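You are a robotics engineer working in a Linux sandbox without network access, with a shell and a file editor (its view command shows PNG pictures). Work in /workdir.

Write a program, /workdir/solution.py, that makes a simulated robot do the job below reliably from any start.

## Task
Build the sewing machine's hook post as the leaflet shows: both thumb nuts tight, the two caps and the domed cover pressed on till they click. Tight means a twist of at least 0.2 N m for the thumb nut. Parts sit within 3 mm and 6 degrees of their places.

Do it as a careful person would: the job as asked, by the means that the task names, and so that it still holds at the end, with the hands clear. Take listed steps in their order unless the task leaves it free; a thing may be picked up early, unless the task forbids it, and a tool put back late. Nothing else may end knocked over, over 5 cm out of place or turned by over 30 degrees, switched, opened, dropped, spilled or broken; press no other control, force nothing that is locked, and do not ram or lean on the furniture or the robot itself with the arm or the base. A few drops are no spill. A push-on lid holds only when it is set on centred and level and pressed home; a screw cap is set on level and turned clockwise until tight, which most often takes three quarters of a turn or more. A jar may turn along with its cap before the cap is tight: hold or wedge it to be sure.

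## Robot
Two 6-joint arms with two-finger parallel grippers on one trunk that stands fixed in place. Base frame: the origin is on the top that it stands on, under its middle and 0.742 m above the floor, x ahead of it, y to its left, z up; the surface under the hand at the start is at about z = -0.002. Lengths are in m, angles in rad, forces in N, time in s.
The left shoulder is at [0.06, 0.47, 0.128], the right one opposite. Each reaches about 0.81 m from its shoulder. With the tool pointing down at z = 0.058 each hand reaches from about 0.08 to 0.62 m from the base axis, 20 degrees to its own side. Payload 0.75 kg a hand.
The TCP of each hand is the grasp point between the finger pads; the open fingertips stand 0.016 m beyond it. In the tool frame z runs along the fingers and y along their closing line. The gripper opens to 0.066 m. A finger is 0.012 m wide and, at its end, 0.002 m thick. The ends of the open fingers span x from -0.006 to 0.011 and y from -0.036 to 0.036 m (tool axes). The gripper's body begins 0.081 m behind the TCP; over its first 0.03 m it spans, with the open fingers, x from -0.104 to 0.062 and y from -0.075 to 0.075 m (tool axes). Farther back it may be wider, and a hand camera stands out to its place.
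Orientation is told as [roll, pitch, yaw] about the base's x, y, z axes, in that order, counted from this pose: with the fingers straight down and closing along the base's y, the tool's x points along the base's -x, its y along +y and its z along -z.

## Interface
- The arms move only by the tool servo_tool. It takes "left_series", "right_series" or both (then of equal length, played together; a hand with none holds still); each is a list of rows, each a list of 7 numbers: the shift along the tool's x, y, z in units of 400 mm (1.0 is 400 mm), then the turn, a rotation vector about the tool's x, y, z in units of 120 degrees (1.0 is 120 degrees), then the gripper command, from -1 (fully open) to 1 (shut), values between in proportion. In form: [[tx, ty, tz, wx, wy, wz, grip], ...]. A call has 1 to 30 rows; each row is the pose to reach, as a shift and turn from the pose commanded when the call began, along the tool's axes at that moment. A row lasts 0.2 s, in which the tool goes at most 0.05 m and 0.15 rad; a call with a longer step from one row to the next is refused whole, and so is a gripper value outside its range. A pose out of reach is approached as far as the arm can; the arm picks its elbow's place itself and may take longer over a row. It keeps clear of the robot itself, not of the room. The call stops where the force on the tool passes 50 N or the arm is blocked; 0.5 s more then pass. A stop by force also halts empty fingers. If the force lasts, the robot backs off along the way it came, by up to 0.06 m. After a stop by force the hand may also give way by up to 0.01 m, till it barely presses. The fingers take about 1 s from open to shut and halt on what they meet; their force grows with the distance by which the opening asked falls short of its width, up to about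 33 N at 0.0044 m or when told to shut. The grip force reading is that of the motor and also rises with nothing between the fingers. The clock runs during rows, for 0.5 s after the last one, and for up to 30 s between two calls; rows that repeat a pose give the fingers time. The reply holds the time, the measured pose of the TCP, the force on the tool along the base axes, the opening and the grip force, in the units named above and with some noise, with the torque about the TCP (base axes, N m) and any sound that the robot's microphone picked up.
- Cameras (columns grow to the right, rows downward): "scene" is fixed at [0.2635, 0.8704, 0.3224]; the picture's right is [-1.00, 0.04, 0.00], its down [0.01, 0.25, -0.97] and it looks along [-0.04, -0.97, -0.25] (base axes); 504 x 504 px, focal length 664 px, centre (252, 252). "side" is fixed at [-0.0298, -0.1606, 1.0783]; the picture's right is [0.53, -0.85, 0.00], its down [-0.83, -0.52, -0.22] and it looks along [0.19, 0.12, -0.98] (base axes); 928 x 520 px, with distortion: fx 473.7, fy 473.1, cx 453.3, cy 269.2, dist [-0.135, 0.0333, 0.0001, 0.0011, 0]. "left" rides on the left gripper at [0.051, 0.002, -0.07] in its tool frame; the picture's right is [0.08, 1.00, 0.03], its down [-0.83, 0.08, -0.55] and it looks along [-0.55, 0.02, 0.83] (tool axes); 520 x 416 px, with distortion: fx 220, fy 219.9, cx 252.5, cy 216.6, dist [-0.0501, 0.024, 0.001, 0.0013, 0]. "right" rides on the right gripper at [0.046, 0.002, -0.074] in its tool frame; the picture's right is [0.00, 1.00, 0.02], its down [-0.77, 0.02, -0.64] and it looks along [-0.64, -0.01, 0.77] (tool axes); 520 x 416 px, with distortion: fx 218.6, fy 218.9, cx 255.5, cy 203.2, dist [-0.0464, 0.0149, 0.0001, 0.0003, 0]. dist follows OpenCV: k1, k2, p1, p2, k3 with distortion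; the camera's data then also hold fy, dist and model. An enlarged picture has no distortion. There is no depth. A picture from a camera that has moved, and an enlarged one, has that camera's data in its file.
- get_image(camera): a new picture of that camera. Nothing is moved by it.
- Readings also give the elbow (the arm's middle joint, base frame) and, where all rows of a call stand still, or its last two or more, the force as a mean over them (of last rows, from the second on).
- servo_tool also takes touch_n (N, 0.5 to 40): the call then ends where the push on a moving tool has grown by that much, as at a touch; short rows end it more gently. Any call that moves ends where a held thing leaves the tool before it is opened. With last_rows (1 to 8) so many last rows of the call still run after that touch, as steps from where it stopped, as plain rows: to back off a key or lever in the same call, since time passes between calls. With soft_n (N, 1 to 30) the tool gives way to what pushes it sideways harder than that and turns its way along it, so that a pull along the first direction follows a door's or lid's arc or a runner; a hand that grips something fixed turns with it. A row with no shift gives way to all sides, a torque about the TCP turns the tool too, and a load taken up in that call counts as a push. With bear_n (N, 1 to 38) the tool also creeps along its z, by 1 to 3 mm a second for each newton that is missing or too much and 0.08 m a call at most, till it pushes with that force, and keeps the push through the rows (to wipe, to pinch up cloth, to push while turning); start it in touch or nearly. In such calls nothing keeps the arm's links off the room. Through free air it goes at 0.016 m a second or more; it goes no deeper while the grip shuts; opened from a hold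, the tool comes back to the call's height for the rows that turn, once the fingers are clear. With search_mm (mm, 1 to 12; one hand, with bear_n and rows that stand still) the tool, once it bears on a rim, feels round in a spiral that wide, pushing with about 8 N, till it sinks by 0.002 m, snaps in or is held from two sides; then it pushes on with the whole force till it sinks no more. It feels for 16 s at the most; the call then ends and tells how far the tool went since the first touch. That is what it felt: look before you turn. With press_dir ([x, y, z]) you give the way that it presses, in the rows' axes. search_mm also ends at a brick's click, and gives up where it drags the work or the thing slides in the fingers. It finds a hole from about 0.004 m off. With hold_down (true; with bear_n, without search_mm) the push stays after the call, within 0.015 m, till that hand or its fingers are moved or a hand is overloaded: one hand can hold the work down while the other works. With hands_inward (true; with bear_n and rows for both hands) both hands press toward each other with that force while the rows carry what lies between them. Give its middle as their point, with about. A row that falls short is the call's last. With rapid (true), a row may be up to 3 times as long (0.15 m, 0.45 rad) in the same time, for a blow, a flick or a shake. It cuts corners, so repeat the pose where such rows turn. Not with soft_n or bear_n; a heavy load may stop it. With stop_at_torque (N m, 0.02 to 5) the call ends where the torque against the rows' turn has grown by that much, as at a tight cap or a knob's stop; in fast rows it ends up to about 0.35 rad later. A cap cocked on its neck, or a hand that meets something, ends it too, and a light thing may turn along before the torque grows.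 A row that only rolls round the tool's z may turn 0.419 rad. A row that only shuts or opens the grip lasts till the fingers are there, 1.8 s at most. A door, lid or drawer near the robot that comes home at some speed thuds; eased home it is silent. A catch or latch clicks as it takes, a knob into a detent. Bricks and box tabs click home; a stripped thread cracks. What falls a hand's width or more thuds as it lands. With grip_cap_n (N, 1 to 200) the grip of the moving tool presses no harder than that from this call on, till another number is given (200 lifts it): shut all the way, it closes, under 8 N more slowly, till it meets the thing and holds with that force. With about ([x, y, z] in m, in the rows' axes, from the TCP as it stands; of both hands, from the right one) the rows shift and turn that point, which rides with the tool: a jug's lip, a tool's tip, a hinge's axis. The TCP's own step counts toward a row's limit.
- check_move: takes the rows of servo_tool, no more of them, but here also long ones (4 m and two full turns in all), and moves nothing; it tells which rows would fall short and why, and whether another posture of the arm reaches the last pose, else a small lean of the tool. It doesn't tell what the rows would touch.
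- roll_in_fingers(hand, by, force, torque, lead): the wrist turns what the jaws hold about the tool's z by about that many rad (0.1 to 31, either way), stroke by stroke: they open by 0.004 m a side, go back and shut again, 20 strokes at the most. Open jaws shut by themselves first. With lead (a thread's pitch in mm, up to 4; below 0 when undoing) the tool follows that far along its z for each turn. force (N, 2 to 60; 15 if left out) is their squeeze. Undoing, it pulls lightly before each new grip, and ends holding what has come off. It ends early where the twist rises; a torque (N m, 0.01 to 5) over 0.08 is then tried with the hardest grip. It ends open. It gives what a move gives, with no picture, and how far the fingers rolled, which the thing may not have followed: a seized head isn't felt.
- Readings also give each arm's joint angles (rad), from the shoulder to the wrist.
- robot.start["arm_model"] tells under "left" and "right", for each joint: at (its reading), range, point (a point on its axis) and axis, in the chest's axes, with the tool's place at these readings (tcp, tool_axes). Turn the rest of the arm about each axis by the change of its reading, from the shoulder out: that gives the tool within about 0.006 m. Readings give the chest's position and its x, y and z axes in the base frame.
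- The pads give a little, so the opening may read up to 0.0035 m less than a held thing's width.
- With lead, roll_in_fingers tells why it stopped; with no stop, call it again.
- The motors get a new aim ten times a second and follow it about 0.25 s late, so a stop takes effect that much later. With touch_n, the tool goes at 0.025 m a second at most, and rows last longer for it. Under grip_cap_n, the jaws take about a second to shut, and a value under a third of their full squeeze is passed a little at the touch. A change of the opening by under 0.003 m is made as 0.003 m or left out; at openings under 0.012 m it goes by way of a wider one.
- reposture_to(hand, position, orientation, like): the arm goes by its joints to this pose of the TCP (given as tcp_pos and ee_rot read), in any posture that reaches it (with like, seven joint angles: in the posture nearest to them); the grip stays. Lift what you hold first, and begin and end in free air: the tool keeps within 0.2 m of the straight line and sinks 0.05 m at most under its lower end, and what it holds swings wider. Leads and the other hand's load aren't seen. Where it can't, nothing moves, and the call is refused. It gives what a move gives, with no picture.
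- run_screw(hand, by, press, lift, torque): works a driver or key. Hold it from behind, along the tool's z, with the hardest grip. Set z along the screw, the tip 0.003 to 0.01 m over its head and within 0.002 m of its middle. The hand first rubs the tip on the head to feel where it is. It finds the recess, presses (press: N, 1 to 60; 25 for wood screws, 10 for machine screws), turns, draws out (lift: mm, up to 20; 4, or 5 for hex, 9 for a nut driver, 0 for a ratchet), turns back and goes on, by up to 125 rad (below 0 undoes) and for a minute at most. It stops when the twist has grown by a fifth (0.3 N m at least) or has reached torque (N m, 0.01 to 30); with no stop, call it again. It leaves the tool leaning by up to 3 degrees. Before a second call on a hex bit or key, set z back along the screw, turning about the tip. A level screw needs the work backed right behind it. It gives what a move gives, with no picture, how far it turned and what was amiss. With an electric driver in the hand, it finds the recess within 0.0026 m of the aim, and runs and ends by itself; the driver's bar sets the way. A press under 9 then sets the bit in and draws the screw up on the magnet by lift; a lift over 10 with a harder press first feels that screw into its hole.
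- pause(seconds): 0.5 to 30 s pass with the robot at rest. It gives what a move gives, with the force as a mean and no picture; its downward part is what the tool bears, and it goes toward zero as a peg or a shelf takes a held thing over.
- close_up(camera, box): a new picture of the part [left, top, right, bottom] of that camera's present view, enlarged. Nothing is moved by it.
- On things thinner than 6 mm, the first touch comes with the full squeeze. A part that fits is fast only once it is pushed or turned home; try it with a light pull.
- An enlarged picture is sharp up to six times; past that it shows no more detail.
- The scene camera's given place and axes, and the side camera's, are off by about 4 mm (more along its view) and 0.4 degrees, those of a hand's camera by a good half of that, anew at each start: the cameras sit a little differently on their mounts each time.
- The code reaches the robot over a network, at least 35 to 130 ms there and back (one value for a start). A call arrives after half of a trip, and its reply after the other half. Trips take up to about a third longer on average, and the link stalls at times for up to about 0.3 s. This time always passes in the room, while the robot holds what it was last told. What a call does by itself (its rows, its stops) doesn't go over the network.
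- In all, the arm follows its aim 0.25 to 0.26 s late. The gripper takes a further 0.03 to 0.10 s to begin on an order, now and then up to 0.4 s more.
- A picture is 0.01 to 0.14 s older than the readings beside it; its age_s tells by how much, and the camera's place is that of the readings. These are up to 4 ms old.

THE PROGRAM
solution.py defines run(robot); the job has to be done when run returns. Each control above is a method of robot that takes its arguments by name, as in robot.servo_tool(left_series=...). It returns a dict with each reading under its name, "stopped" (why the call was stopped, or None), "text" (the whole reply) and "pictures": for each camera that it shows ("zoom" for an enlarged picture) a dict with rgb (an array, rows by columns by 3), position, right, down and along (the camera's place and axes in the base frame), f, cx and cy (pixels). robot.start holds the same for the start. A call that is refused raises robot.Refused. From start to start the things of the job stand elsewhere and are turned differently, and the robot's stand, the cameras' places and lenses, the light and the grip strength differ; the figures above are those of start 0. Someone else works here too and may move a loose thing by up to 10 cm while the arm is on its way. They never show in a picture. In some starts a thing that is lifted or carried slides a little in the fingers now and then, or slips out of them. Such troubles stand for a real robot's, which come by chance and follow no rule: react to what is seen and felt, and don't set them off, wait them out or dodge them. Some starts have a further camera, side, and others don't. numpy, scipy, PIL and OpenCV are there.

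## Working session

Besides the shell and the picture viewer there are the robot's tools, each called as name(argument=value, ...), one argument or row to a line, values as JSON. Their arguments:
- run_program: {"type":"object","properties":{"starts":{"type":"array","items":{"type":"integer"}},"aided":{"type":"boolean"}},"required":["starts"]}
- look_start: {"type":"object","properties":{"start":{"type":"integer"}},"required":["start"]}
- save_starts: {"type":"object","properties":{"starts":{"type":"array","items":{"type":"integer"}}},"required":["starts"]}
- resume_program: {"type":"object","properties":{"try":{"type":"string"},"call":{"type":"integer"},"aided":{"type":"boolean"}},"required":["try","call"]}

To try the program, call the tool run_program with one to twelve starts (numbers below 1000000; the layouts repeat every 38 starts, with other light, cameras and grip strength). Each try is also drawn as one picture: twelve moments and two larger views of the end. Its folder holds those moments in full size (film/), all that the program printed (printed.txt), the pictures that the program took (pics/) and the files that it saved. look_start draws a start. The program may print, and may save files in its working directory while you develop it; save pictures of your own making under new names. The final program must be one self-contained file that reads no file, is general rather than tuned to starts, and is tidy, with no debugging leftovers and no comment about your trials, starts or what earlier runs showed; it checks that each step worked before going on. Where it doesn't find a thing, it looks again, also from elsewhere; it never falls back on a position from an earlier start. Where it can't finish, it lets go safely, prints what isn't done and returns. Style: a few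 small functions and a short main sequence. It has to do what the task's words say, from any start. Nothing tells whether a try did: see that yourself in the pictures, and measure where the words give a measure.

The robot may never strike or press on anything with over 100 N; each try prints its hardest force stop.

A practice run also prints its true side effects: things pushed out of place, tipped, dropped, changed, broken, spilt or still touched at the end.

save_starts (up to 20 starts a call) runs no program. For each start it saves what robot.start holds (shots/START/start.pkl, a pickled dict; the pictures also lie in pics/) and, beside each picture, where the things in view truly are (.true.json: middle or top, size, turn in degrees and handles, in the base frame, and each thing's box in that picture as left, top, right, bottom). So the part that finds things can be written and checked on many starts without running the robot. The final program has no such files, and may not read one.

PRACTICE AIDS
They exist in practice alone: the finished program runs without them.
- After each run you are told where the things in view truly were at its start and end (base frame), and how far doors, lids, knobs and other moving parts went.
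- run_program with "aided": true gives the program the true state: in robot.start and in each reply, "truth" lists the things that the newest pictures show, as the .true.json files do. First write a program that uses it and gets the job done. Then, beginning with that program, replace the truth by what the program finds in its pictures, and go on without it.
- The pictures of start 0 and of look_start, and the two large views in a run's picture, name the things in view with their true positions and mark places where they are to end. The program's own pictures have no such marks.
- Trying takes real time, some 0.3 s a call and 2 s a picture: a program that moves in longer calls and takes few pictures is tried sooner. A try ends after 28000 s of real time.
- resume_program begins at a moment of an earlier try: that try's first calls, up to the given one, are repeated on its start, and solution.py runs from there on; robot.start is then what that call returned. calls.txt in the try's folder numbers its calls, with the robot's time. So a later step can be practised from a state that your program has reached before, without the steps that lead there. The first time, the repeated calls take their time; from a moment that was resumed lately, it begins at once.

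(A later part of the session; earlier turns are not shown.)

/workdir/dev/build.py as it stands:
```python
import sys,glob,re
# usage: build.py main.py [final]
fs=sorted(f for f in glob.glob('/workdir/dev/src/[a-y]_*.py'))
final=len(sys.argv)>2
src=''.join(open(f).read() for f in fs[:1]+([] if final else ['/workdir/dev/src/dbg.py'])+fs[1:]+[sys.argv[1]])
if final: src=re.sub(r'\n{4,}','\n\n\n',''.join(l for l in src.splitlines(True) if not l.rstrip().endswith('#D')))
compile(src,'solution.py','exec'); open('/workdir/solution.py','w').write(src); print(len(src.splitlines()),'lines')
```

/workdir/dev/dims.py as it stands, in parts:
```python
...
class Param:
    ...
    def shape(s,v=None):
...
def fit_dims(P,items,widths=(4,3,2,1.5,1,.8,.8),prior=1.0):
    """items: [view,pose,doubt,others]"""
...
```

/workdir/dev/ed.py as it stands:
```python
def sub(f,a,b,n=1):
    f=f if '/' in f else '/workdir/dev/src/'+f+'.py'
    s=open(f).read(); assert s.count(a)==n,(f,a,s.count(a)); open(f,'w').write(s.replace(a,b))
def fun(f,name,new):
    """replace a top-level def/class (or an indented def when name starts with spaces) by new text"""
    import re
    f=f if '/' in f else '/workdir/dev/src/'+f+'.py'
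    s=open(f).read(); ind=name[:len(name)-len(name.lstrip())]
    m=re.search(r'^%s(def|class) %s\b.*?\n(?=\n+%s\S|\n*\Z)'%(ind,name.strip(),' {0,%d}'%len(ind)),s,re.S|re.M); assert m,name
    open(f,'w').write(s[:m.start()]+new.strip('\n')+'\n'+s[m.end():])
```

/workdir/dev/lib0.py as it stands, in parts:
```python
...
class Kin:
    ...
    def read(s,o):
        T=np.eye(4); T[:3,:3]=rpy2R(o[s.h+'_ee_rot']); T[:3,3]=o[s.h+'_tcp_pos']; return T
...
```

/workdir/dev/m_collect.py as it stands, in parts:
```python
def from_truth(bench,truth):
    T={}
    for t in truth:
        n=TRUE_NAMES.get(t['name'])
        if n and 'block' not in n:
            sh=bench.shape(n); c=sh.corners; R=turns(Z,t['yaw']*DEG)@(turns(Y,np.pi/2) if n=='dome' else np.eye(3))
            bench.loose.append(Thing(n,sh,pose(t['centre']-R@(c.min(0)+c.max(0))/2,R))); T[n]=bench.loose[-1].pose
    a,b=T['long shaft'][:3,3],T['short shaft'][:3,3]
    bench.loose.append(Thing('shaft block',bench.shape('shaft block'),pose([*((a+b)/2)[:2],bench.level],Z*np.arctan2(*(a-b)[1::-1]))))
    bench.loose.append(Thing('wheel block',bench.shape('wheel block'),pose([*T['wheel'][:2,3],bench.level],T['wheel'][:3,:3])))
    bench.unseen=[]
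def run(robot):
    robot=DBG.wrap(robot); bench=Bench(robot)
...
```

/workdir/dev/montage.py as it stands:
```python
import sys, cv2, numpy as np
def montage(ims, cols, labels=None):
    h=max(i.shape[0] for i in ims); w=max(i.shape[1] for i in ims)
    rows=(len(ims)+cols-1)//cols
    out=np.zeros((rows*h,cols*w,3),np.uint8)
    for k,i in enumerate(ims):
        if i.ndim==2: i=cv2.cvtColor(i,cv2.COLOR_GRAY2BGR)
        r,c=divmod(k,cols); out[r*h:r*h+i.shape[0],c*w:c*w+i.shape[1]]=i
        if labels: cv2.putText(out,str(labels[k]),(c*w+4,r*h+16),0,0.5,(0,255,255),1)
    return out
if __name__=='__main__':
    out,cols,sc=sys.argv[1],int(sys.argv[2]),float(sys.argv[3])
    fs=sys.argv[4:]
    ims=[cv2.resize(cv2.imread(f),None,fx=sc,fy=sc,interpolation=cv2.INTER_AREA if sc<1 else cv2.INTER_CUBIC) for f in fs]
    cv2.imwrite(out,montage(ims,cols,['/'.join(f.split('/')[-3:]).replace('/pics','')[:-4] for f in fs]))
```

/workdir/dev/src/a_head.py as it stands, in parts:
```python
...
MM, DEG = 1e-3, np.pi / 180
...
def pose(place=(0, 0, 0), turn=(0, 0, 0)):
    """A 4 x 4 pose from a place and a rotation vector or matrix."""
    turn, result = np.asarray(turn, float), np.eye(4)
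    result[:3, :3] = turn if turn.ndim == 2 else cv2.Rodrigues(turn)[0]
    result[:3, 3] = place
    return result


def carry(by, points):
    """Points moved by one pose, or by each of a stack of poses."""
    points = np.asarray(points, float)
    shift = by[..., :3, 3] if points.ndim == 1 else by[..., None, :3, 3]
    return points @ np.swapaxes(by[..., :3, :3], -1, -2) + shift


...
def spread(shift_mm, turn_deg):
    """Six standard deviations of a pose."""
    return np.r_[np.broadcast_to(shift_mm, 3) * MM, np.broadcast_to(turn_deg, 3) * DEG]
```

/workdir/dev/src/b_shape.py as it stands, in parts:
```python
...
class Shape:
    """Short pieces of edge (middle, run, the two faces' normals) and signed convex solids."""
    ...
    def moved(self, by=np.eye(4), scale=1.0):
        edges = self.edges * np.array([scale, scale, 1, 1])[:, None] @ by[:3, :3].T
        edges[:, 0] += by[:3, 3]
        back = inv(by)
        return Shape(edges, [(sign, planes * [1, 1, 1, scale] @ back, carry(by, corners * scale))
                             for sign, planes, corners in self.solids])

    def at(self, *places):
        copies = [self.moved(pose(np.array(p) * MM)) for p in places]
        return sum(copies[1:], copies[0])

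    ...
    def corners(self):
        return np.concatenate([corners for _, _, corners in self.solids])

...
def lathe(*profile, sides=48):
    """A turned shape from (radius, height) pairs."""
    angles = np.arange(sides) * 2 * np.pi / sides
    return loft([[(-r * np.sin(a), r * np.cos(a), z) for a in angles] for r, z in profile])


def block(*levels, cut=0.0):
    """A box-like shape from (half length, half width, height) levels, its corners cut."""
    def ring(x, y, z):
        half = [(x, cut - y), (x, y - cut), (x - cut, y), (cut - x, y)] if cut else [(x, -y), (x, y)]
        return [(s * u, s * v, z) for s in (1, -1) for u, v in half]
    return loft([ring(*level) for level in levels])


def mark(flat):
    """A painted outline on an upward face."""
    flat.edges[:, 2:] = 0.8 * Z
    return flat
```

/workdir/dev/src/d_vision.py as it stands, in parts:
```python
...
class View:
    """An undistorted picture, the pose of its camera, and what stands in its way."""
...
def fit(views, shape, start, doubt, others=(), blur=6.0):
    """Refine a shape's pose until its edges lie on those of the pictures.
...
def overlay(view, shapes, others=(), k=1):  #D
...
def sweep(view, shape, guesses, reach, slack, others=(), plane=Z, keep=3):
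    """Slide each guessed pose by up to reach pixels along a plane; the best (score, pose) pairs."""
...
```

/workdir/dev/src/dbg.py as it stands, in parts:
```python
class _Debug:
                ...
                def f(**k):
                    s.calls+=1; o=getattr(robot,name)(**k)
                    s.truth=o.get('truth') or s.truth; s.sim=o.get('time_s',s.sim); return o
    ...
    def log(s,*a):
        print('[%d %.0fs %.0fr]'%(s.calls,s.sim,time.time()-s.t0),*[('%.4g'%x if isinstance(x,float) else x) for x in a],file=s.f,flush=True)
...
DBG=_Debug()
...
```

```bash
cd /workdir; python3 - <<'E'
exec(open('dev/ed.py').read())
s=open('dev/m_collect.py').read(); i=s.index('def run'); open('dev/src/dbg.py','a').write(s[:i]); open('dev/m_collect.py','w').write(s[i:])
sub('dbg',"    bench.unseen=[]","    bench.unseen=[]\n    c=[t for t in truth if t['name']=='post column'][0]; DBG.log('true scale',c['size'][0]/.194,'level',c['foot_top_z'][0])")
E
python3 dev/build.py dev/m_collect.py
```

```text
843 lines
```

run_program(
  starts=[18,36,10],
  aided=true,
)

```text
start 18: the program ran to its end; ended at 496 s after 212 calls; force stops 0; side effects: none; picture: runs/009_start18/film.png
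truly, at the start (base frame, m): flanged bush middle [0.273, 0.22, 0.007], turned 75.0 degrees; short feed shaft middle [0.358, 0.393, 0.067], turned -51.0 degrees; flanged bush middle [0.117, 0.285, 0.007], turned 34.0 degrees; long hook shaft middle [0.356, 0.313, 0.077], turned -101.0 degrees; post column middle [0.294, -0.285, 0.051], turned -64.0 degrees; head plate middle [0.134, -0.019, 0.008], turned -158.0 degrees; ball bearing middle [0.126, -0.115, -0.003], turned -93.0 degrees; rotary hook middle [0.127, 0.089, 0.007], turned 168.0 degrees; green bobbin middle [0.359, 0.16, -0.001], turned -38.0 degrees; feed wheel middle [0.206, 0.235, 0.012], turned 99.0 degrees; thumb nut middle [0.054, 0.178, 0.006], turned 31.0 degrees; thumb nut middle [0.024, 0.338, 0.006], turned 64.0 degrees; bobbin cap middle [0.161, -0.292, -0.002], turned -14.0 degrees; needle plate cap middle [0.35, 0.076, 0.0], turned -143.0 degrees; domed cover middle [0.166, -0.175, 0.014], turned -36.0 degrees; shaft block middle [0.357, 0.353, 0.008], turned -91.0 degrees
truly, at the end (base frame, m): flanged bush middle [0.273, 0.22, 0.007], turned 75.0 degrees; short feed shaft middle [0.358, 0.393, 0.067], turned -51.0 degrees; flanged bush middle [0.117, 0.285, 0.007], turned 34.0 degrees; long hook shaft middle [0.356, 0.313, 0.077], turned -101.0 degrees; post column middle [0.294, -0.285, 0.051], turned -64.0 degrees; head plate middle [0.134, -0.019, 0.008], turned -158.0 degrees; ball bearing middle [0.126, -0.115, -0.003], turned -93.0 degrees; rotary hook middle [0.127, 0.089, 0.007], turned 168.0 degrees; green bobbin middle [0.359, 0.16, -0.001], turned -38.0 degrees; feed wheel middle [0.206, 0.235, 0.012], turned 99.0 degrees; thumb nut middle [0.054, 0.178, 0.006], turned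 31.0 degrees; thumb nut middle [0.024, 0.338, 0.006], turned 64.0 degrees; bobbin cap middle [0.161, -0.292, -0.002], turned -14.0 degrees; needle plate cap middle [0.35, 0.076, 0.0], turned -143.0 degrees; domed cover middle [0.166, -0.175, 0.014], turned -36.0 degrees; shaft block middle [0.357, 0.353, 0.008], turned -91.0 degrees

start 36: the program ran to its end; ended at 18 s after 20 calls; force stops 0; side effects: none; picture: runs/009_start36/film.png
truly, at the start (base frame, m): flanged bush middle [0.379, 0.297, 0.003], turned 48.0 degrees; short feed shaft middle [0.276, -0.412, 0.059], turned -80.0 degrees; flanged bush middle [0.266, 0.325, 0.003], turned 160.0 degrees; long hook shaft middle [0.295, -0.34, 0.068], turned -81.0 degrees; post column middle [0.442, 0.168, 0.044], turned 75.0 degrees; head plate middle [0.156, -0.328, 0.004], turned -114.0 degrees; ball bearing middle [0.347, -0.241, -0.007], turned -49.0 degrees; rotary hook middle [0.396, -0.049, 0.003], turned 80.0 degrees; green bobbin middle [0.089, -0.009, -0.005], turned 36.0 degrees; feed wheel middle [0.368, -0.129, 0.008], turned 62.0 degrees; thumb nut middle [0.194, 0.063, 0.002], turned -83.0 degrees; thumb nut middle [0.505, 0.201, 0.002], turned 45.0 degrees; bobbin cap middle [0.218, -0.018, -0.006], turned 143.0 degrees; needle plate cap middle [0.446, 0.005, -0.003], turned 60.0 degrees; domed cover middle [0.114, -0.197, 0.01], turned -77.0 degrees; slotted block middle [0.37, -0.13, -0.003], turned -116.0 degrees
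truly, at the end (base frame, m): flanged bush middle [0.379, 0.297, 0.003], turned 48.0 degrees; short feed shaft middle [0.276, -0.412, 0.059], turned -80.0 degrees; flanged bush middle [0.266, 0.325, 0.003], turned 160.0 degrees; long hook shaft middle [0.295, -0.34, 0.068], turned -81.0 degrees; post column middle [0.442, 0.168, 0.044], turned 75.0 degrees; head plate middle [0.156, -0.328, 0.004], turned -114.0 degrees; ball bearing middle [0.347, -0.241, -0.007], turned -49.0 degrees; rotary hook middle [0.396, -0.049, 0.003], turned 80.0 degrees; green bobbin middle [0.089, -0.009, -0.005], turned 36.0 degrees; feed wheel middle [0.368, -0.129, 0.008], turned 62.0 degrees; thumb nut middle [0.194, 0.063, 0.002], turned -83.0 degrees; thumb nut middle [0.505, 0.201, 0.002], turned 45.0 degrees; bobbin cap middle [0.218, -0.018, -0.006], turned 143.0 degrees; needle plate cap middle [0.446, 0.005, -0.003], turned 60.0 degrees; domed cover middle [0.114, -0.197, 0.01], turned -77.0 degrees; leaflet middle [0.552, -0.159, 0.113], turned -104.0 degrees

start 10: the program ran to its end; ended at 472 s after 208 calls; force stops 0; side effects: none; picture: runs/009_start10/film.png
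truly, at the start (base frame, m): flanged bush middle [0.232, 0.108, 0.009], turned -165.0 degrees; short feed shaft middle [0.447, 0.243, 0.07], turned -102.0 degrees; flanged bush middle [0.167, 0.146, 0.009], turned 135.0 degrees; long hook shaft middle [0.472, 0.319, 0.08], turned -96.0 degrees; post column middle [0.461, -0.315, 0.054], turned 152.0 degrees; head plate middle [0.134, -0.083, 0.011], turned -104.0 degrees; ball bearing middle [0.413, 0.028, -0.001], turned -87.0 degrees; rotary hook middle [0.074, -0.127, 0.009], turned 124.0 degrees; green bobbin middle [0.319, -0.199, 0.001], turned -140.0 degrees; feed wheel middle [0.445, 0.14, 0.015], turned -72.0 degrees; thumb nut middle [0.469, -0.023, 0.008], turned 40.0 degrees; thumb nut middle [0.218, 0.254, 0.008], turned 32.0 degrees; bobbin cap middle [0.16, -0.297, 0.0], turned -166.0 degrees; needle plate cap middle [0.099, 0.246, 0.003], turned -96.0 degrees; domed cover middle [0.231, -0.242, 0.017], turned -28.0 degrees; slotted block middle [0.447, 0.141, 0.003], turned -68.0 degrees
truly, at the end (base frame, m): flanged bush middle [0.232, 0.108, 0.009], turned -165.0 degrees; short feed shaft middle [0.447, 0.243, 0.07], turned -102.0 degrees; flanged bush middle [0.167, 0.146, 0.009], turned 135.0 degrees; long hook shaft middle [0.472, 0.319, 0.08], turned -96.0 degrees; post column middle [0.461, -0.315, 0.054], turned 152.0 degrees; head plate middle [0.134, -0.083, 0.011], turned -104.0 degrees; ball bearing middle [0.413, 0.028, -0.001], turned -87.0 degrees; rotary hook middle [0.074, -0.127, 0.009], turned 124.0 degrees; green bobbin middle [0.319, -0.199, 0.001], turned -140.0 degrees; feed wheel middle [0.445, 0.14, 0.015], turned -72.0 degrees; thumb nut middle [0.469, -0.023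, 0.008], turned 40.0 degrees; thumb nut middle [0.218, 0.254, 0.008], turned 32.0 degrees; bobbin cap middle [0.215, -0.299, 0.0], turned -167.0 degrees; needle plate cap middle [0.099, 0.246, 0.003], turned -96.0 degrees; domed cover middle [0.231, -0.242, 0.017], turned -28.0 degrees; shaft block middle [0.46, 0.281, 0.011], turned -108.0 degrees
```

```bash
cd /workdir; for s in 18 36 10; do echo == $s; grep -v sight runs/009_start$s/log.txt | cut -c1-170 ; done
```

```text
== 18
[2 3s 2r] fingers left 0.8886 [-1.31  0.46  0.8  -0.22 -0.81 -0.48]
[4 5s 3r] fingers right 0.8519 [ 4.45  0.63 -0.73  0.73 -1.95 -2.22]
[6 5s 6r] plate 0.7832 712.7 [ 0.28  0.03 -0.01  0.04 -0.03 -1.46]
[7 5s 7r]   adj 1000 [  254.92    27.25    -7.21     0.       0.   -1451.16]
[8 5s 8r]   adj 1000 [  248.95    34.27    -4.51     0.       0.   -1472.08]
[11 14s 12r]   adj 1000 [  255.63    35.24    -5.77     0.       0.   -1492.95]
[13 17s 14r]   adj 1000 [  255.43    34.91    -9.11     0.       0.   -1487.53]
[16 22s 18r]   adj 1000 [  255.07    34.77    -8.59     0.       0.   -1487.15]
[19 28s 22r]   adj 1000 [  255.13    34.82    -8.61     0.       0.   -1487.33]
[21 32s 25r]   adj 1000 [  254.72    35.31    -8.38     0.       0.   -1486.93]
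[23 36s 28r]   adj 1000 [  254.09    36.04    -7.27     0.       0.   -1487.11]
[25 40s 31r]   adj 1000 [  254.64    35.97    -7.96     0.       0.   -1487.4 ]
[31 56s 40r]   adj 1000 [  252.3     35.06    -7.85     0.       0.   -1492.83]
[33 61s 43r]   adj 1000 [  252.95    35.85    -7.16     0.       0.   -1491.39]
[35 64s 45r]   adj 1000 [  253.04    36.13    -6.91     0.       0.   -1491.24]
[37 67s 48r]   adj 1000 [  252.41    36.05    -6.9      0.       0.   -1492.84]
[41 77s 53r]   adj 1000 [  252.45    36.46    -6.53     0.       0.   -1492.87]
[43 80s 56r]   adj 1000 [  252.58    37.15    -6.42     0.       0.   -1493.  ]
[46 86s 60r]   adj 1000 [  252.69    37.25    -6.39     0.       0.   -1492.78]
[46 86s 60r] calibrated 1 [  252.69    37.25    -6.39     0.       0.   -1492.78] [array([ 23.49,  -3.37,  -1.35, -62.59,  40.43,  54.47]), array([  5.29, -12.29,  -0.19,
[46 86s 60r] true scale 1 level -0.007
[52 104s 71r]    call r 7  [ 180.16 -315.28   62.89] F [1.3, 0.5, 2.9] T [0.11, 0.15, 0.16] w 66 0.1 right hand out of reach, approached as far as the arm can: row 5 (row
[53 105s 71r]    call r 3  [ 180.17 -315.18   62.79] F [1.2, 0.3, 3.8] T [0.14, 0.19, 0.16] w 66 0.1 right hand out of reach, approached as far as the arm can: row 1 (row
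[54 106s 72r]    call r 3  [ 180.17 -315.18   62.79] F [0.2, -0.4, 4.2] T [0.12, 0.17, 0.16] w 66 0.1 right hand out of reach, approached as far as the arm can: row 1 (ro
[54 106s 72r] the arm was stopped on its way
[54 106s 72r] route 6 3.156
[55 109s 74r]    call r 17  [ 138.25 -351.77   99.14] F [-1.2, -2.2, -1.6] T [0.14, -0.1, -0.08] w 66 0 right hand out of reach, approached as far as the arm can: row 13 
[57 113s 76r] did bobbin cap
[71 151s 98r] did column
[83 179s 116r] did dome
[92 198s 129r] did bearing
[103 228s 147r] did head plate
[114 254s 164r] did needle cap
[123 276s 178r] did hook
[133 299s 193r] did bobbin
[143 325s 210r] did nut
[152 344s 222r] did bush
[163 370s 239r] did wheel
[174 398s 256r] did wheel block
[188 433s 277r] did long shaft
[199 462s 295r] did shaft block
[207 485s 308r]    call l 28  [195.67 451.49 104.65] F [5.6, 0.8, -1.5] T [-0.12, 0.2, 0.01] w 66 0 left hand out of reach, approached as far as the arm can: row 13 (row 
[208 486s 308r]    call l 21  [195.65 451.58 104.64] F [5.8, 2.0, -0.2] T [-0.16, 0.21, 0.0] w 66 0.1 left hand out of reach, approached as far as the arm can: row 1 (row
[212 496s 314r] did short shaft
== 36
[2 3s 2r] fingers left 0.9013 [-0.77  1.6  -2.57 -1.82 -1.45  0.29]
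[4 5s 4r] fingers right 0.8604 [ 2.68  2.76 -3.07  0.19 -0.69 -1.27]
[6 5s 6r] plate 0.6179 540.8 [ 0.29 -0.09 -0.03  0.03 -0.06  1.35]
[10 9s 9r] plate 0.5267 995.5 [ 0.5  -0.13  0.01 -0.18 -0.08  1.34]
[14 12s 13r] plate 0.5295 938.8 [ 0.5  -0.12  0.   -0.1  -0.08  1.37]
[18 15s 16r] plate 0.4941 1221 [ 0.48 -0.21 -0.   -0.11  0.01  1.34]
[20 18s 17r] Traceback (most recent call last):
  File "solution.py", line 828, in run
    calibrate(bench); from_truth(bench,robot.start['truth']); done={'dome','wheel','hook','head plate','needle cap','bush'} if robot.start['left_tcp_pos'][0]<0 else set()
    ~~~~~~~~~^^^^^^^
  File "solution.py", line 806, in calibrate
    find_plate(bench)
    ~~~~~~~~~~^^^^^^^
  File "solution.py", line 758, in find_plate
    raise Trouble("the base plate is not to be seen")
<run_path>.Trouble: the base plate is not to be seen

== 10
[2 3s 2r] fingers left 0.8852 [ 0.06 -0.35 -0.57  0.71 -1.36  0.4 ]
[4 5s 4r] fingers right 0.9152 [-3.51  2.19  3.2  -1.55 -1.31  0.43]
[6 5s 6r] plate 0.6947 819.2 [ 0.33  0.   -0.01 -0.    0.   -1.58]
[7 5s 7r]   adj 1000 [  333.45     2.92    -2.84     0.       0.   -1529.01]
[8 5s 8r]   adj 1000 [  330.58     3.3     -2.25     0.       0.   -1540.81]
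[12 17s 14r]   adj 1000 [  333.04     2.38     0.09     0.       0.   -1552.86]
[14 20s 16r]   adj 1000 [  336.42     4.99    -2.74     0.       0.   -1564.9 ]
[16 25s 19r]   adj 1000 [  335.73     4.59    -4.39     0.       0.   -1559.13]
[18 29s 22r]   adj 1000 [  336.15     2.62    -4.42     0.       0.   -1557.87]
[21 35s 26r]   adj 1000 [  334.94     4.92    -4.26     0.       0.   -1556.93]
[23 38s 28r]   adj 1000 [  334.74     5.67    -5.02     0.       0.   -1556.07]
[25 43s 32r]   adj 1000 [  334.74     5.86    -4.89     0.       0.   -1556.6 ]
[31 60s 41r]   adj 1000 [  337.06     7.14    -4.97     0.       0.   -1551.63]
[33 63s 43r]   adj 1000 [  337.86     7.37    -5.12     0.       0.   -1549.94]
[35 67s 46r]   adj 1000 [  338.22     6.93    -5.29     0.       0.   -1549.18]
[38 73s 50r]   adj 1000 [  337.92     6.49    -5.36     0.       0.   -1549.85]
[40 76s 53r]   adj 1000 [  338.49     6.64    -5.88     0.       0.   -1548.85]
[43 82s 57r]   adj 1000 [  338.32     6.39    -5.72     0.       0.   -1549.14]
[45 85s 59r]   adj 1000 [  338.32     6.26    -5.36     0.       0.   -1548.96]
[45 85s 59r] calibrated 1 [  338.32     6.26    -5.36     0.       0.   -1548.96] [array([ 24.31,   7.  ,   5.13, -74.88, -27.53,  30.84]), array([  8.14,   7.78,  -8.59,
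[45 85s 59r] true scale 1.005 level -0.004
[54 108s 73r] did column
[66 138s 91r] did bobbin cap
[78 168s 110r] did dome
[85 185s 121r] route 7 1.816
[89 195s 126r] did bobbin
[99 219s 143r] did hook
[108 244s 158r] did head plate
[117 265s 173r] did nut
[128 291s 189r] did bearing
[139 315s 204r] did bush
[149 337s 218r] did wheel
[162 368s 236r] did wheel block
[173 395s 253r] did short shaft
[185 422s 269r]    call l 5  [150.28 304.81  76.8 ] F [5.0, 0.2, -2.5] T [-0.08, 0.16, -0.14] w 66.1 0.1 left hand out of reach, approached as far as the arm can: row 2 (
[186 423s 269r]    call l 4  [150.28 304.71  76.81] F [5.0, -0.5, -1.9] T [-0.05, 0.15, -0.18] w 66.1 0 left hand out of reach, approached as far as the arm can: row 1 (r
[187 424s 270r]    call l 4  [150.28 304.71  76.81] F [6.5, -0.1, -1.8] T [-0.06, 0.14, -0.19] w 66.1 0 left hand out of reach, approached as far as the arm can: row 1 (r
[187 424s 270r] the arm was stopped on its way
[187 424s 270r] did needle cap
[197 447s 284r] did shaft block
[208 472s 299r] did long shaft
```

```bash
cd /workdir; grep -h "out of reach" runs/009_start{18,10}/log.txt | cut -c100-700; python3 dev/montage.py /tmp/a.jpg 4 0.8 $(ls runs/009_start36/pics/*zoom.png | sed -n 3,6p)
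```

```text
1 right hand out of reach, approached as far as the arm can: row 5 (row 5: the arm would meet the robot's body; short by 0.007 m and 0.052 rad)
1 right hand out of reach, approached as far as the arm can: row 1 (row 1: the arm would meet the robot's body; short by 0.006 m and 0.052 rad)
.1 right hand out of reach, approached as far as the arm can: row 1 (row 1: the arm would meet the robot's body; short by 0.006 m and 0.052 rad)
66 0 right hand out of reach, approached as far as the arm can: row 13 (row 13: the arm would meet the robot's body; short by 0.002 m and 0.07 rad)
 left hand out of reach, approached as far as the arm can: row 13 (row 13: the arm would meet the robot's body; short by 0.005 m and 0.157 rad)
.1 left hand out of reach, approached as far as the arm can: row 1 (row 1: the arm would meet the robot's body; short by 0.005 m and 0.122 rad)
1 0.1 left hand out of reach, approached as far as the arm can: row 2 (row 2: the arm would meet the robot's body; short by 0.001 m and 0.052 rad)
.1 0 left hand out of reach, approached as far as the arm can: row 1 (row 1: the arm would meet the robot's body; short by 0.003 m and 0.087 rad)
.1 0 left hand out of reach, approached as far as the arm can: row 1 (row 1: the arm would meet the robot's body; short by 0.003 m and 0.087 rad)
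```

View /tmp/a.jpg

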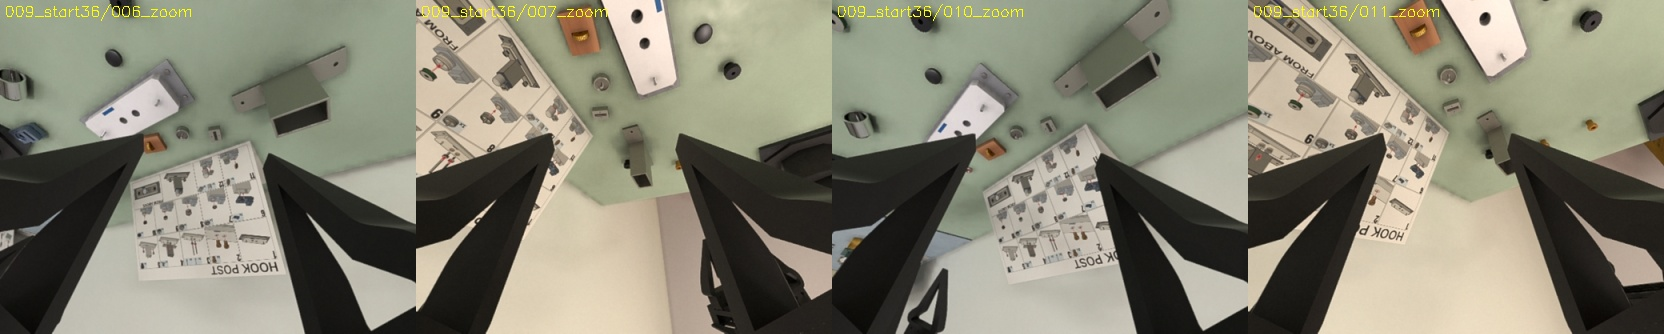

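```bash
cd /workdir; cat > dev/data.py <<'E'
import pickle,glob
def load(run):
    D=pickle.load(open(f'/workdir/runs/{run}/data.pkl','rb'))
    calls=[l.split() for l in open(f'/workdir/runs/{run}/calls.txt')]
    zs=[int(c[0].rstrip(':.')) for c in calls if any('close_up' in x for x in c)]
    fs=sorted(glob.glob(f'/workdir/runs/{run}/pics/*zoom.png'),key=lambda f:int(f.split('/')[-1].split('_')[0]))
    for d in D:
        d['file']=f'/workdir/runs/{run}/pics/%03d_zoom.png'%d['call'] if len(zs)!=len(fs) else fs[zs.index(d['call'])]; d['run']=run
    return D
def view_of(d):
    return View(dict(d,rgb=cv2.imread(d['file'])[...,::-1].copy()),d['camera'],[Shape(np.zeros((0,4,3)),s) for s in d['screens']])
def show(d): return (255*(cv2.imread(d['file'])/255.)**.7).astype(np.uint8)
E
head -5 runs/009_start18/calls.txt; ls runs/009_start18/pics/*zoom.png | wc -l; grep -c close_up runs/009_start18/calls.txt; python3 - <<'E'
exec(open('/workdir/dev/dims.py').read()); exec(open('/workdir/dev/data.py').read())
D=load('009_start18')
S=[d for n in ['nut','bobbin cap','bearing','bobbin','long shaft','short shaft'] for d in ([d for d in D if d['tag']==n]+[d for d in load('009_start10') if d['tag']==n])[:4]]
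cv2.imwrite('/tmp/a.jpg',cv2.resize(montage([show(d) for d in S],4,[d['tag'] for d in S]),None,fx=.75,fy=.75,interpolation=cv2.INTER_AREA))
E
```

```text
1 2.6 s servo_tool
2 2.6 s close_up
3 5.2 s servo_tool
4 5.3 s close_up
5 5.3 s close_up
79
79
```

View /tmp/a.jpg

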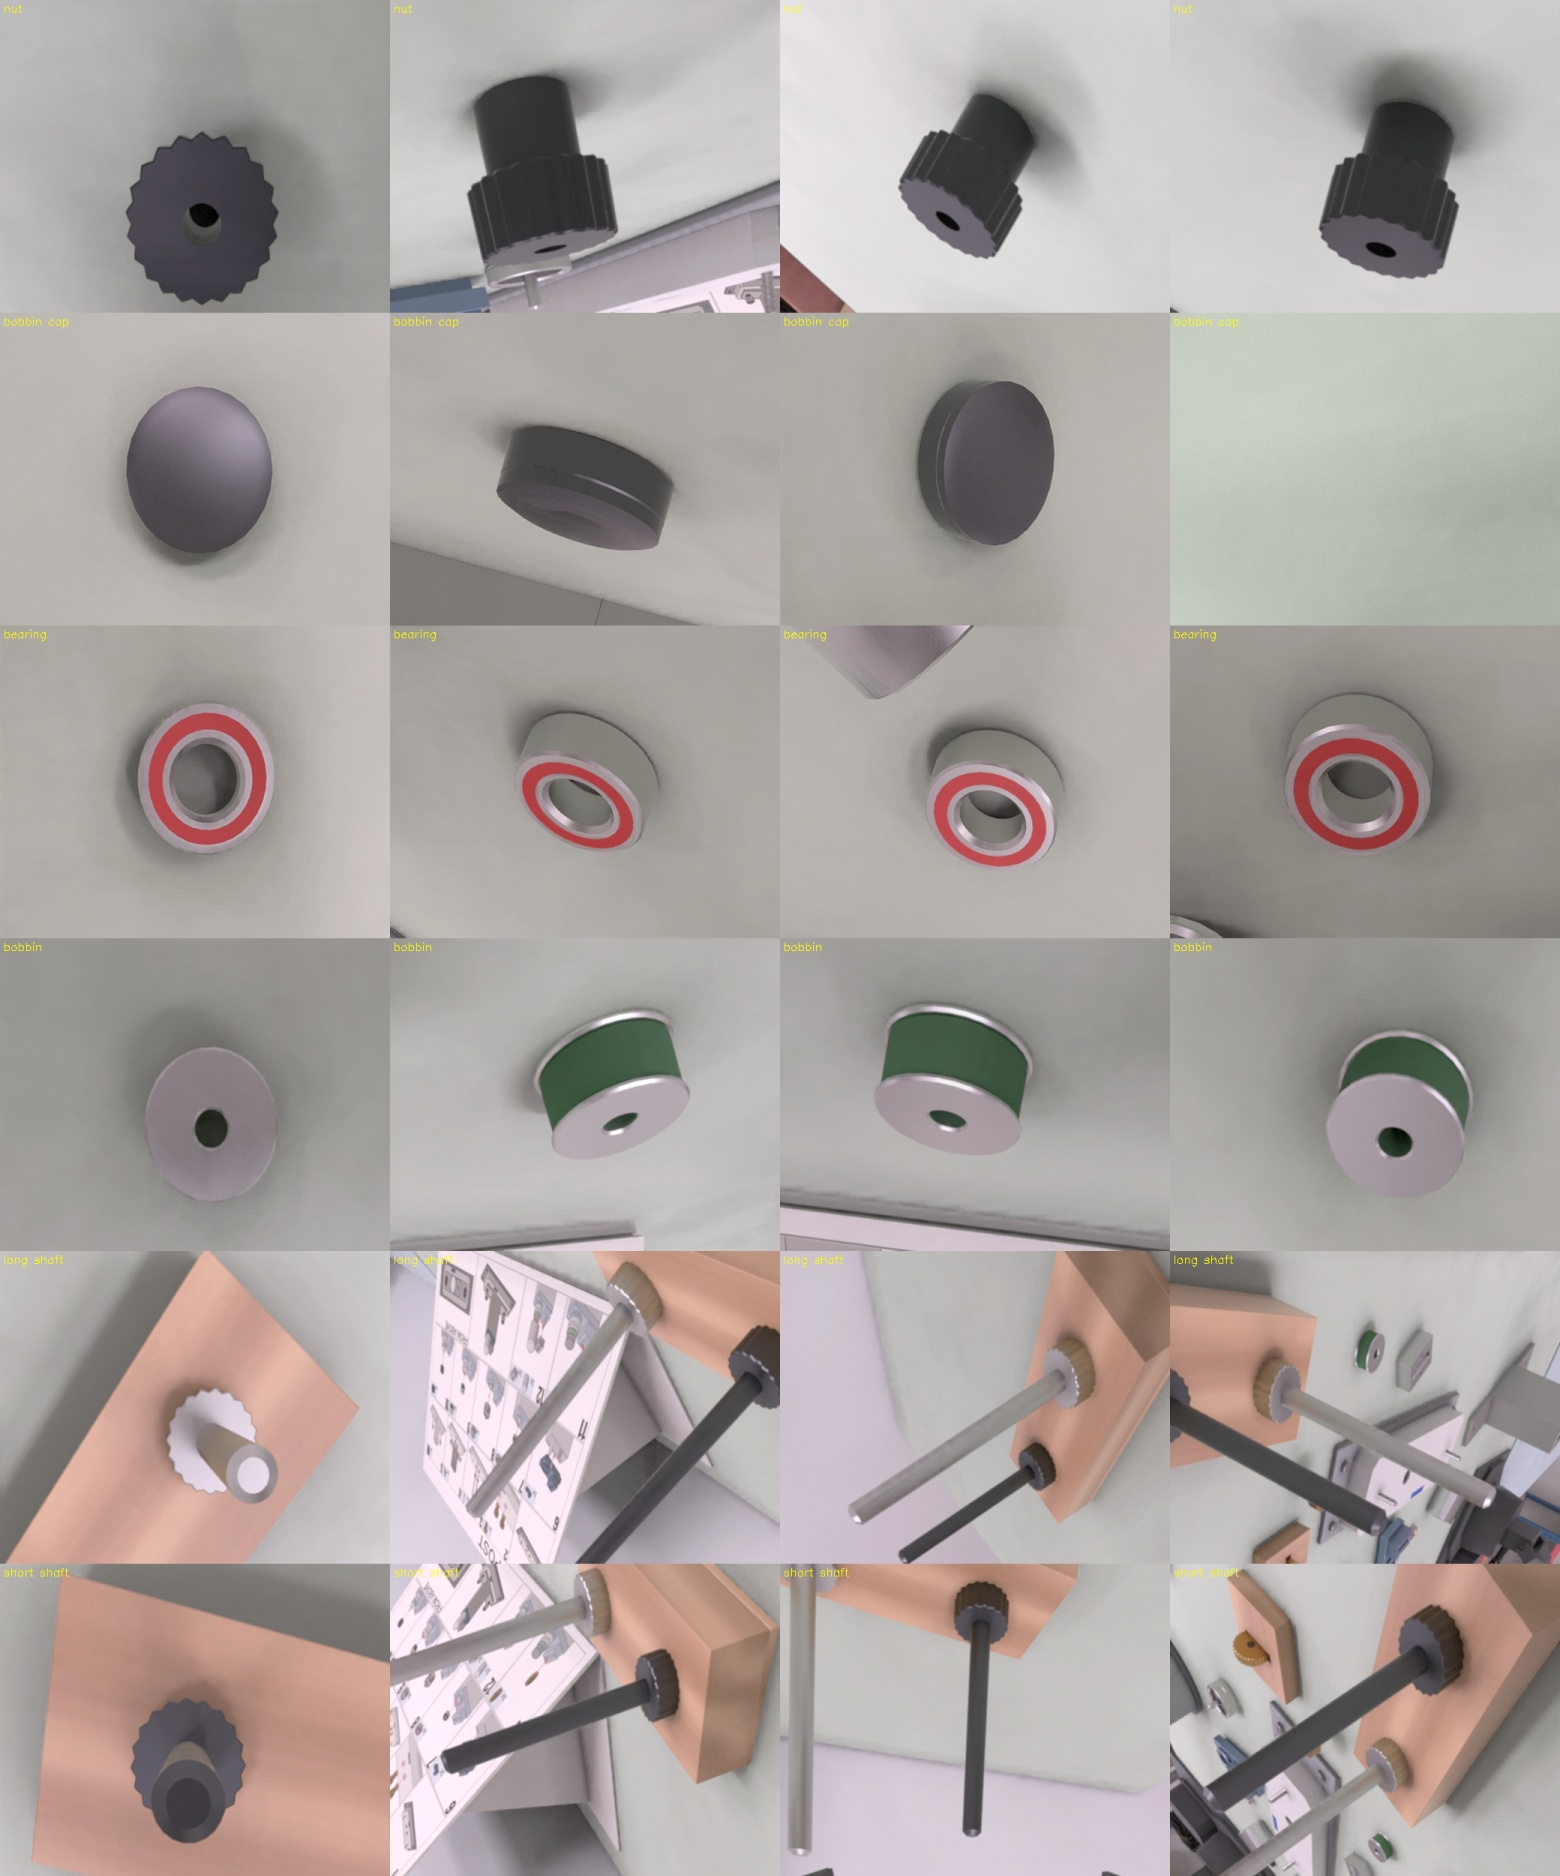

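```bash
cd /workdir; cat > dev/t_dims.py <<'E'
exec(open('/workdir/dev/dims.py').read()); exec(open('/workdir/dev/data.py').read())
RUNS={'009_start18':1.0,'009_start10':1.005,'008_start4':1.072,'008_start6':.985}
D=[d for r in RUNS for d in load(r)]
M={
'bush':"lathe((<7.1>, 0), (<a=7.9>, <0.8>), (<a>, <h=18>), (<b=11.6>, <h>), (<b>, <26.5>), (<11.1>, 27), (<6.2>, 27), (<c=5.3>, <26>), (<c>, 0))",
'nut':"lathe((<a=8.5>, 0), (<a>, <h=13>), (<b=13>, <h>), (<b>, 25), (<c=3.1>, 25), (<c>, 0))",
'bearing':"lathe((11, <l=0.4>), (11, <6.5>), (<10.5>, 7), (<6.2>, 7), (<c=5.3>, <6.2>), (<c>, <l>)) + mark(lathe((<9.6>, 7))) + mark(lathe((<7.2>, 7)))",
'bobbin':"lathe((12.5, <0.2>), (12.5, <l=1>), (<a=11.7>, <l>), (<a>, <h=10>), (12.5, <h>), (12.5, <10.7>), (<12.1>, 11), (<3.4>, 11), (<c=3>, <10.6>), (<c>, 0))",
'bobbin cap':"lathe((13.5, 0), (13.5, <9>))",
'hook':"lathe((16, <0.2>), (16, <15.5>), (<15.5>, 16), (<14>, 16), (<c=13.1>, <15.2>), (<c>, <f=12>)) + lathe((<p=2.6>, <f>), (<p>, <26>), (<1.6>, <27>))",
'needle cap':"block((<a=13>, 18, 0), (<a>, 18, <h=14.5>), (<b=3.9>, <c=13.3>, <h>), (<b>, <c>, <10>)) + mark(lathe((<1.3>, <h>), sides=16)).at((<d=8>, 0, 0), (-<d>, 0, 0))",
'dome':"lathe((21, 0), (21, <42>), (<19>, 46), (<14>, 49.5), (<7>, 51.8), (1, <52.5>)) + lathe((<19>, 0), (<r=18>, <1>)).moved(np.diag([1.,-1,1,1]))",
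'head plate':"block((<35>, <17>, 0), (35, 17, <a=8>)) + block((40, <w=21>, <a>), (40, <w>, <b=18>), cut=<2.5>) + block((<c=11>, <d=17>, <b>), (<c>, <d>, <t=30>), (<4.2>, <13.8>, <t>), (<e=3.4>, <f=13>, <29.2>), (<e>, <f>, <20>)).at((<-22>, 0, 0)) + lathe((<g=16.5>, <b>), (<g>, <h=21>), (<12.2>, <h>), (<i=11.4>, <20.2>), (<i>, <j=17>), (<k=5.5>, <j>), (<k>, 0)).at((<19>, 0, 0))",
'column':"block((<a=39>, <b=21>, 0), (<a>, <b>, 115), (<36.3>, <18.3>, 115), (<c=35.5>, <d=17.5>, <114.2>), (<c>, <d>, 0)) + block((<29>, <b>, 0), (29, <b>, <h=7>)).at((<e=68>, 0, 0), (-<e>, 0, 0)) + lathe((<r=3.5>, <h>), (<r>, 0)).at((<x=82>, 0, 0), (-<x>, 0, 0))",
'long shaft':"lathe((<g=13>, <24>), (<g>, <h=34>), (<r=5>, <h>), (<r>, <153>), (<3>, 155))",
'short shaft':"lathe((<g=13>, <24>), (<g>, <h=34>), (<r=5>, <h>), (<r>, <134>), (<3>, 136))",
'wheel':"(lathe((12.6, -<w=3>), (12.6, <w>)) + mark(lathe((<r=2.5>, <w>), sides=16)) + mark(lathe((<r>, <w>), sides=16)).moved(pose(turn=X * np.pi))).moved(pose([0, 0, 13 * MM], Y * np.pi / 2))",
'wheel block':"block((<a=30>, <b=25>, 0), (<a>, <b>, <h=14>), (<c=3.4>, <d=13.4>, <h>), (<c>, <d>, 6))",
'shaft block':"block((75, <b=30>, 0), (75, <b>, <30>))",
}
if os.path.exists('/tmp/M.py') if (os:=__import__('os')) else 0: exec(open('/tmp/M.py').read())
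ims=[]
for n in sys.argv[1:] or M:
    P=Param(M[n]); sh=P.shape(); items=[]
    for d in D:
        if d['tag']!=n: continue
        v=view_of(d); s=RUNS[d['run']] if 'block' not in n else 1; T=d['pose'].copy(); v.camera=v.camera.copy(); v.camera[:3,3]/=s; T[:3,3]/=s
        mid=carry(T,sh.corners.mean(0))
        G=[pose(mid)@pose(turn=Z*a*DEG)@pose(-mid)@T for a in (range(0,360,3) if n in('dome','wheel block','head plate') else (-3,0,3))]
        m=max((fit([v],sh,g,spread(5,1),blur=12) for _,g in sweep(v,sh,G,90,5,keep=4)),key=lambda m:m.quality)
        if m.quality>.3: items.append([v,m.pose,spread(5,.7),[]])
    print(n); Q=fit_dims(P,items); o=np.argsort(-Q)
    ims+=[overlay(items[k][0],[P.shape().moved(items[k][1])]) for k in (o[0],o[len(o)//2])]
cv2.imwrite('/tmp/a.jpg',montage(ims[:16],4)); len(ims)>16 and cv2.imwrite('/tmp/b.jpg',montage(ims[16:],4))
E
time python3 dev/t_dims.py
```

```text
bush
quality [0.8  0.81 0.84 0.88] 11
lathe((7.03, 0), (7.97, 0.73), (7.97, 18.27), (11.53, 18.27), (11.53, 25.1), (11.33, 27), (6.18, 27), (5.09, 26.01), (5.09, 0))
nut
quality [0.49 0.67 0.68 0.72] 6
lathe((8.95, 0), (8.95, 13.27), (13.51, 13.27), (13.51, 25), (3.33, 25), (3.33, 0))
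bearing
quality [0.72 0.81 0.83 0.89] 8
lathe((11, 0.43), (11, 6.26), (10.55, 7), (6.03, 7), (5.26, 6.04), (5.26, 0.43)) + mark(lathe((9.3, 7))) + mark(lathe((7.08, 7)))
bobbin
quality [0.57 0.63 0.67 0.7 ] 8
lathe((12.5, 0.12), (12.5, 0.95), (11.9, 0.95), (11.9, 9.75), (12.5, 9.75), (12.5, 9.92), (12.37, 11), (3.53, 11), (3.38, 10.69), (3.38, 0))
bobbin cap
quality [0.77 0.82 0.87 0.96] 3
lathe((13.5, 0), (13.5, 7.94))
hook
quality [0.68 0.76 0.78 0.84] 16
lathe((16, 0.36), (16, 15.58), (15.59, 16), (13.85, 16), (13.04, 15.18), (13.04, 11.01)) + lathe((2.69, 11.01), (2.69, 25.97), (1.69, 27))
needle cap
quality [0.38 0.69 0.76 0.89] 11
block((12.97, 18, 0), (12.97, 18, 14.39), (3.93, 13.95, 14.39), (3.93, 13.95, 10.1)) + mark(lathe((1.25, 14.39), sides=16)).at((8.51, 0, 0), (-8.51, 0, 0))
dome
quality [0.46 0.59 0.69 0.89] 11
lathe((21, 0), (21, 40.43), (19.02, 46), (15.13, 49.5), (9.26, 51.8), (1, 53.61)) + lathe((18.77, 0), (18, 1)).moved(np.diag([1.,-1,1,1]))
head plate
quality [0.71 0.73 0.75 0.86] 16
block((34.95, 16.32, 0), (35, 17, 8.85)) + block((40, 20.89, 8.85), (40, 20.89, 18.62), cut=1.93) + block((13.02, 18.01, 18.62), (13.02, 18.01, 32.66), (4.48, 14.62, 32.66), (3.51, 13.71, 31.48), (3.51, 13.71, 21.44)).at((-22.08, 0, 0)) + lathe((16.34, 18.62), (16.34, 22.77), (12.2, 22.77), (11.4, 21.88), (11.4, 18.69), (5.59, 18.69), (5.59, 0)).at((19.12, 0, 0))
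column
quality [0.44 0.72 0.78 0.91] 12
block((38.88, 20.9, 0), (38.88, 20.9, 115), (36.19, 18.05, 115), (35.17, 17.07, 113.88), (35.17, 17.07, 0)) + block((28.9, 20.9, 0), (29, 20.9, 7.44)).at((68.25, 0, 0), (-68.25, 0, 0)) + lathe((3.44, 7.44), (3.44, 0)).at((82.42, 0, 0), (-82.42, 0, 0))
long shaft
quality [0.47 0.59 0.72 0.85] 8
lathe((13.35, 23.58), (13.35, 34.01), (4.9, 34.01), (4.9, 152.79), (2.96, 155))
short shaft
quality [0.47 0.67 0.82 0.86] 10
lathe((13.25, 23.75), (13.25, 34.02), (4.87, 34.02), (4.87, 134), (2.93, 136))
wheel
quality [0.32 0.45 0.54 0.82] 7
(lathe((12.6, -3.03), (12.6, 3.03)) + mark(lathe((2.89, 3.03), sides=16)) + mark(lathe((2.89, 3.03), sides=16)).moved(pose(turn=X * np.pi))).moved(pose([0, 0, 13 * MM], Y * np.pi / 2))
wheel block
quality [0.74 0.77 0.8  0.87] 10
block((29.96, 25.03, 0), (29.96, 25.03, 13.83), (3.76, 13.98, 13.83), (3.76, 13.98, 6))
shaft block
quality [0.76 0.77 0.83 0.86] 8
block((75, 29.96, 0), (75, 29.96, 29.73))
real	0m22.627s
user	0m22.640s
sys	0m0.128s
```

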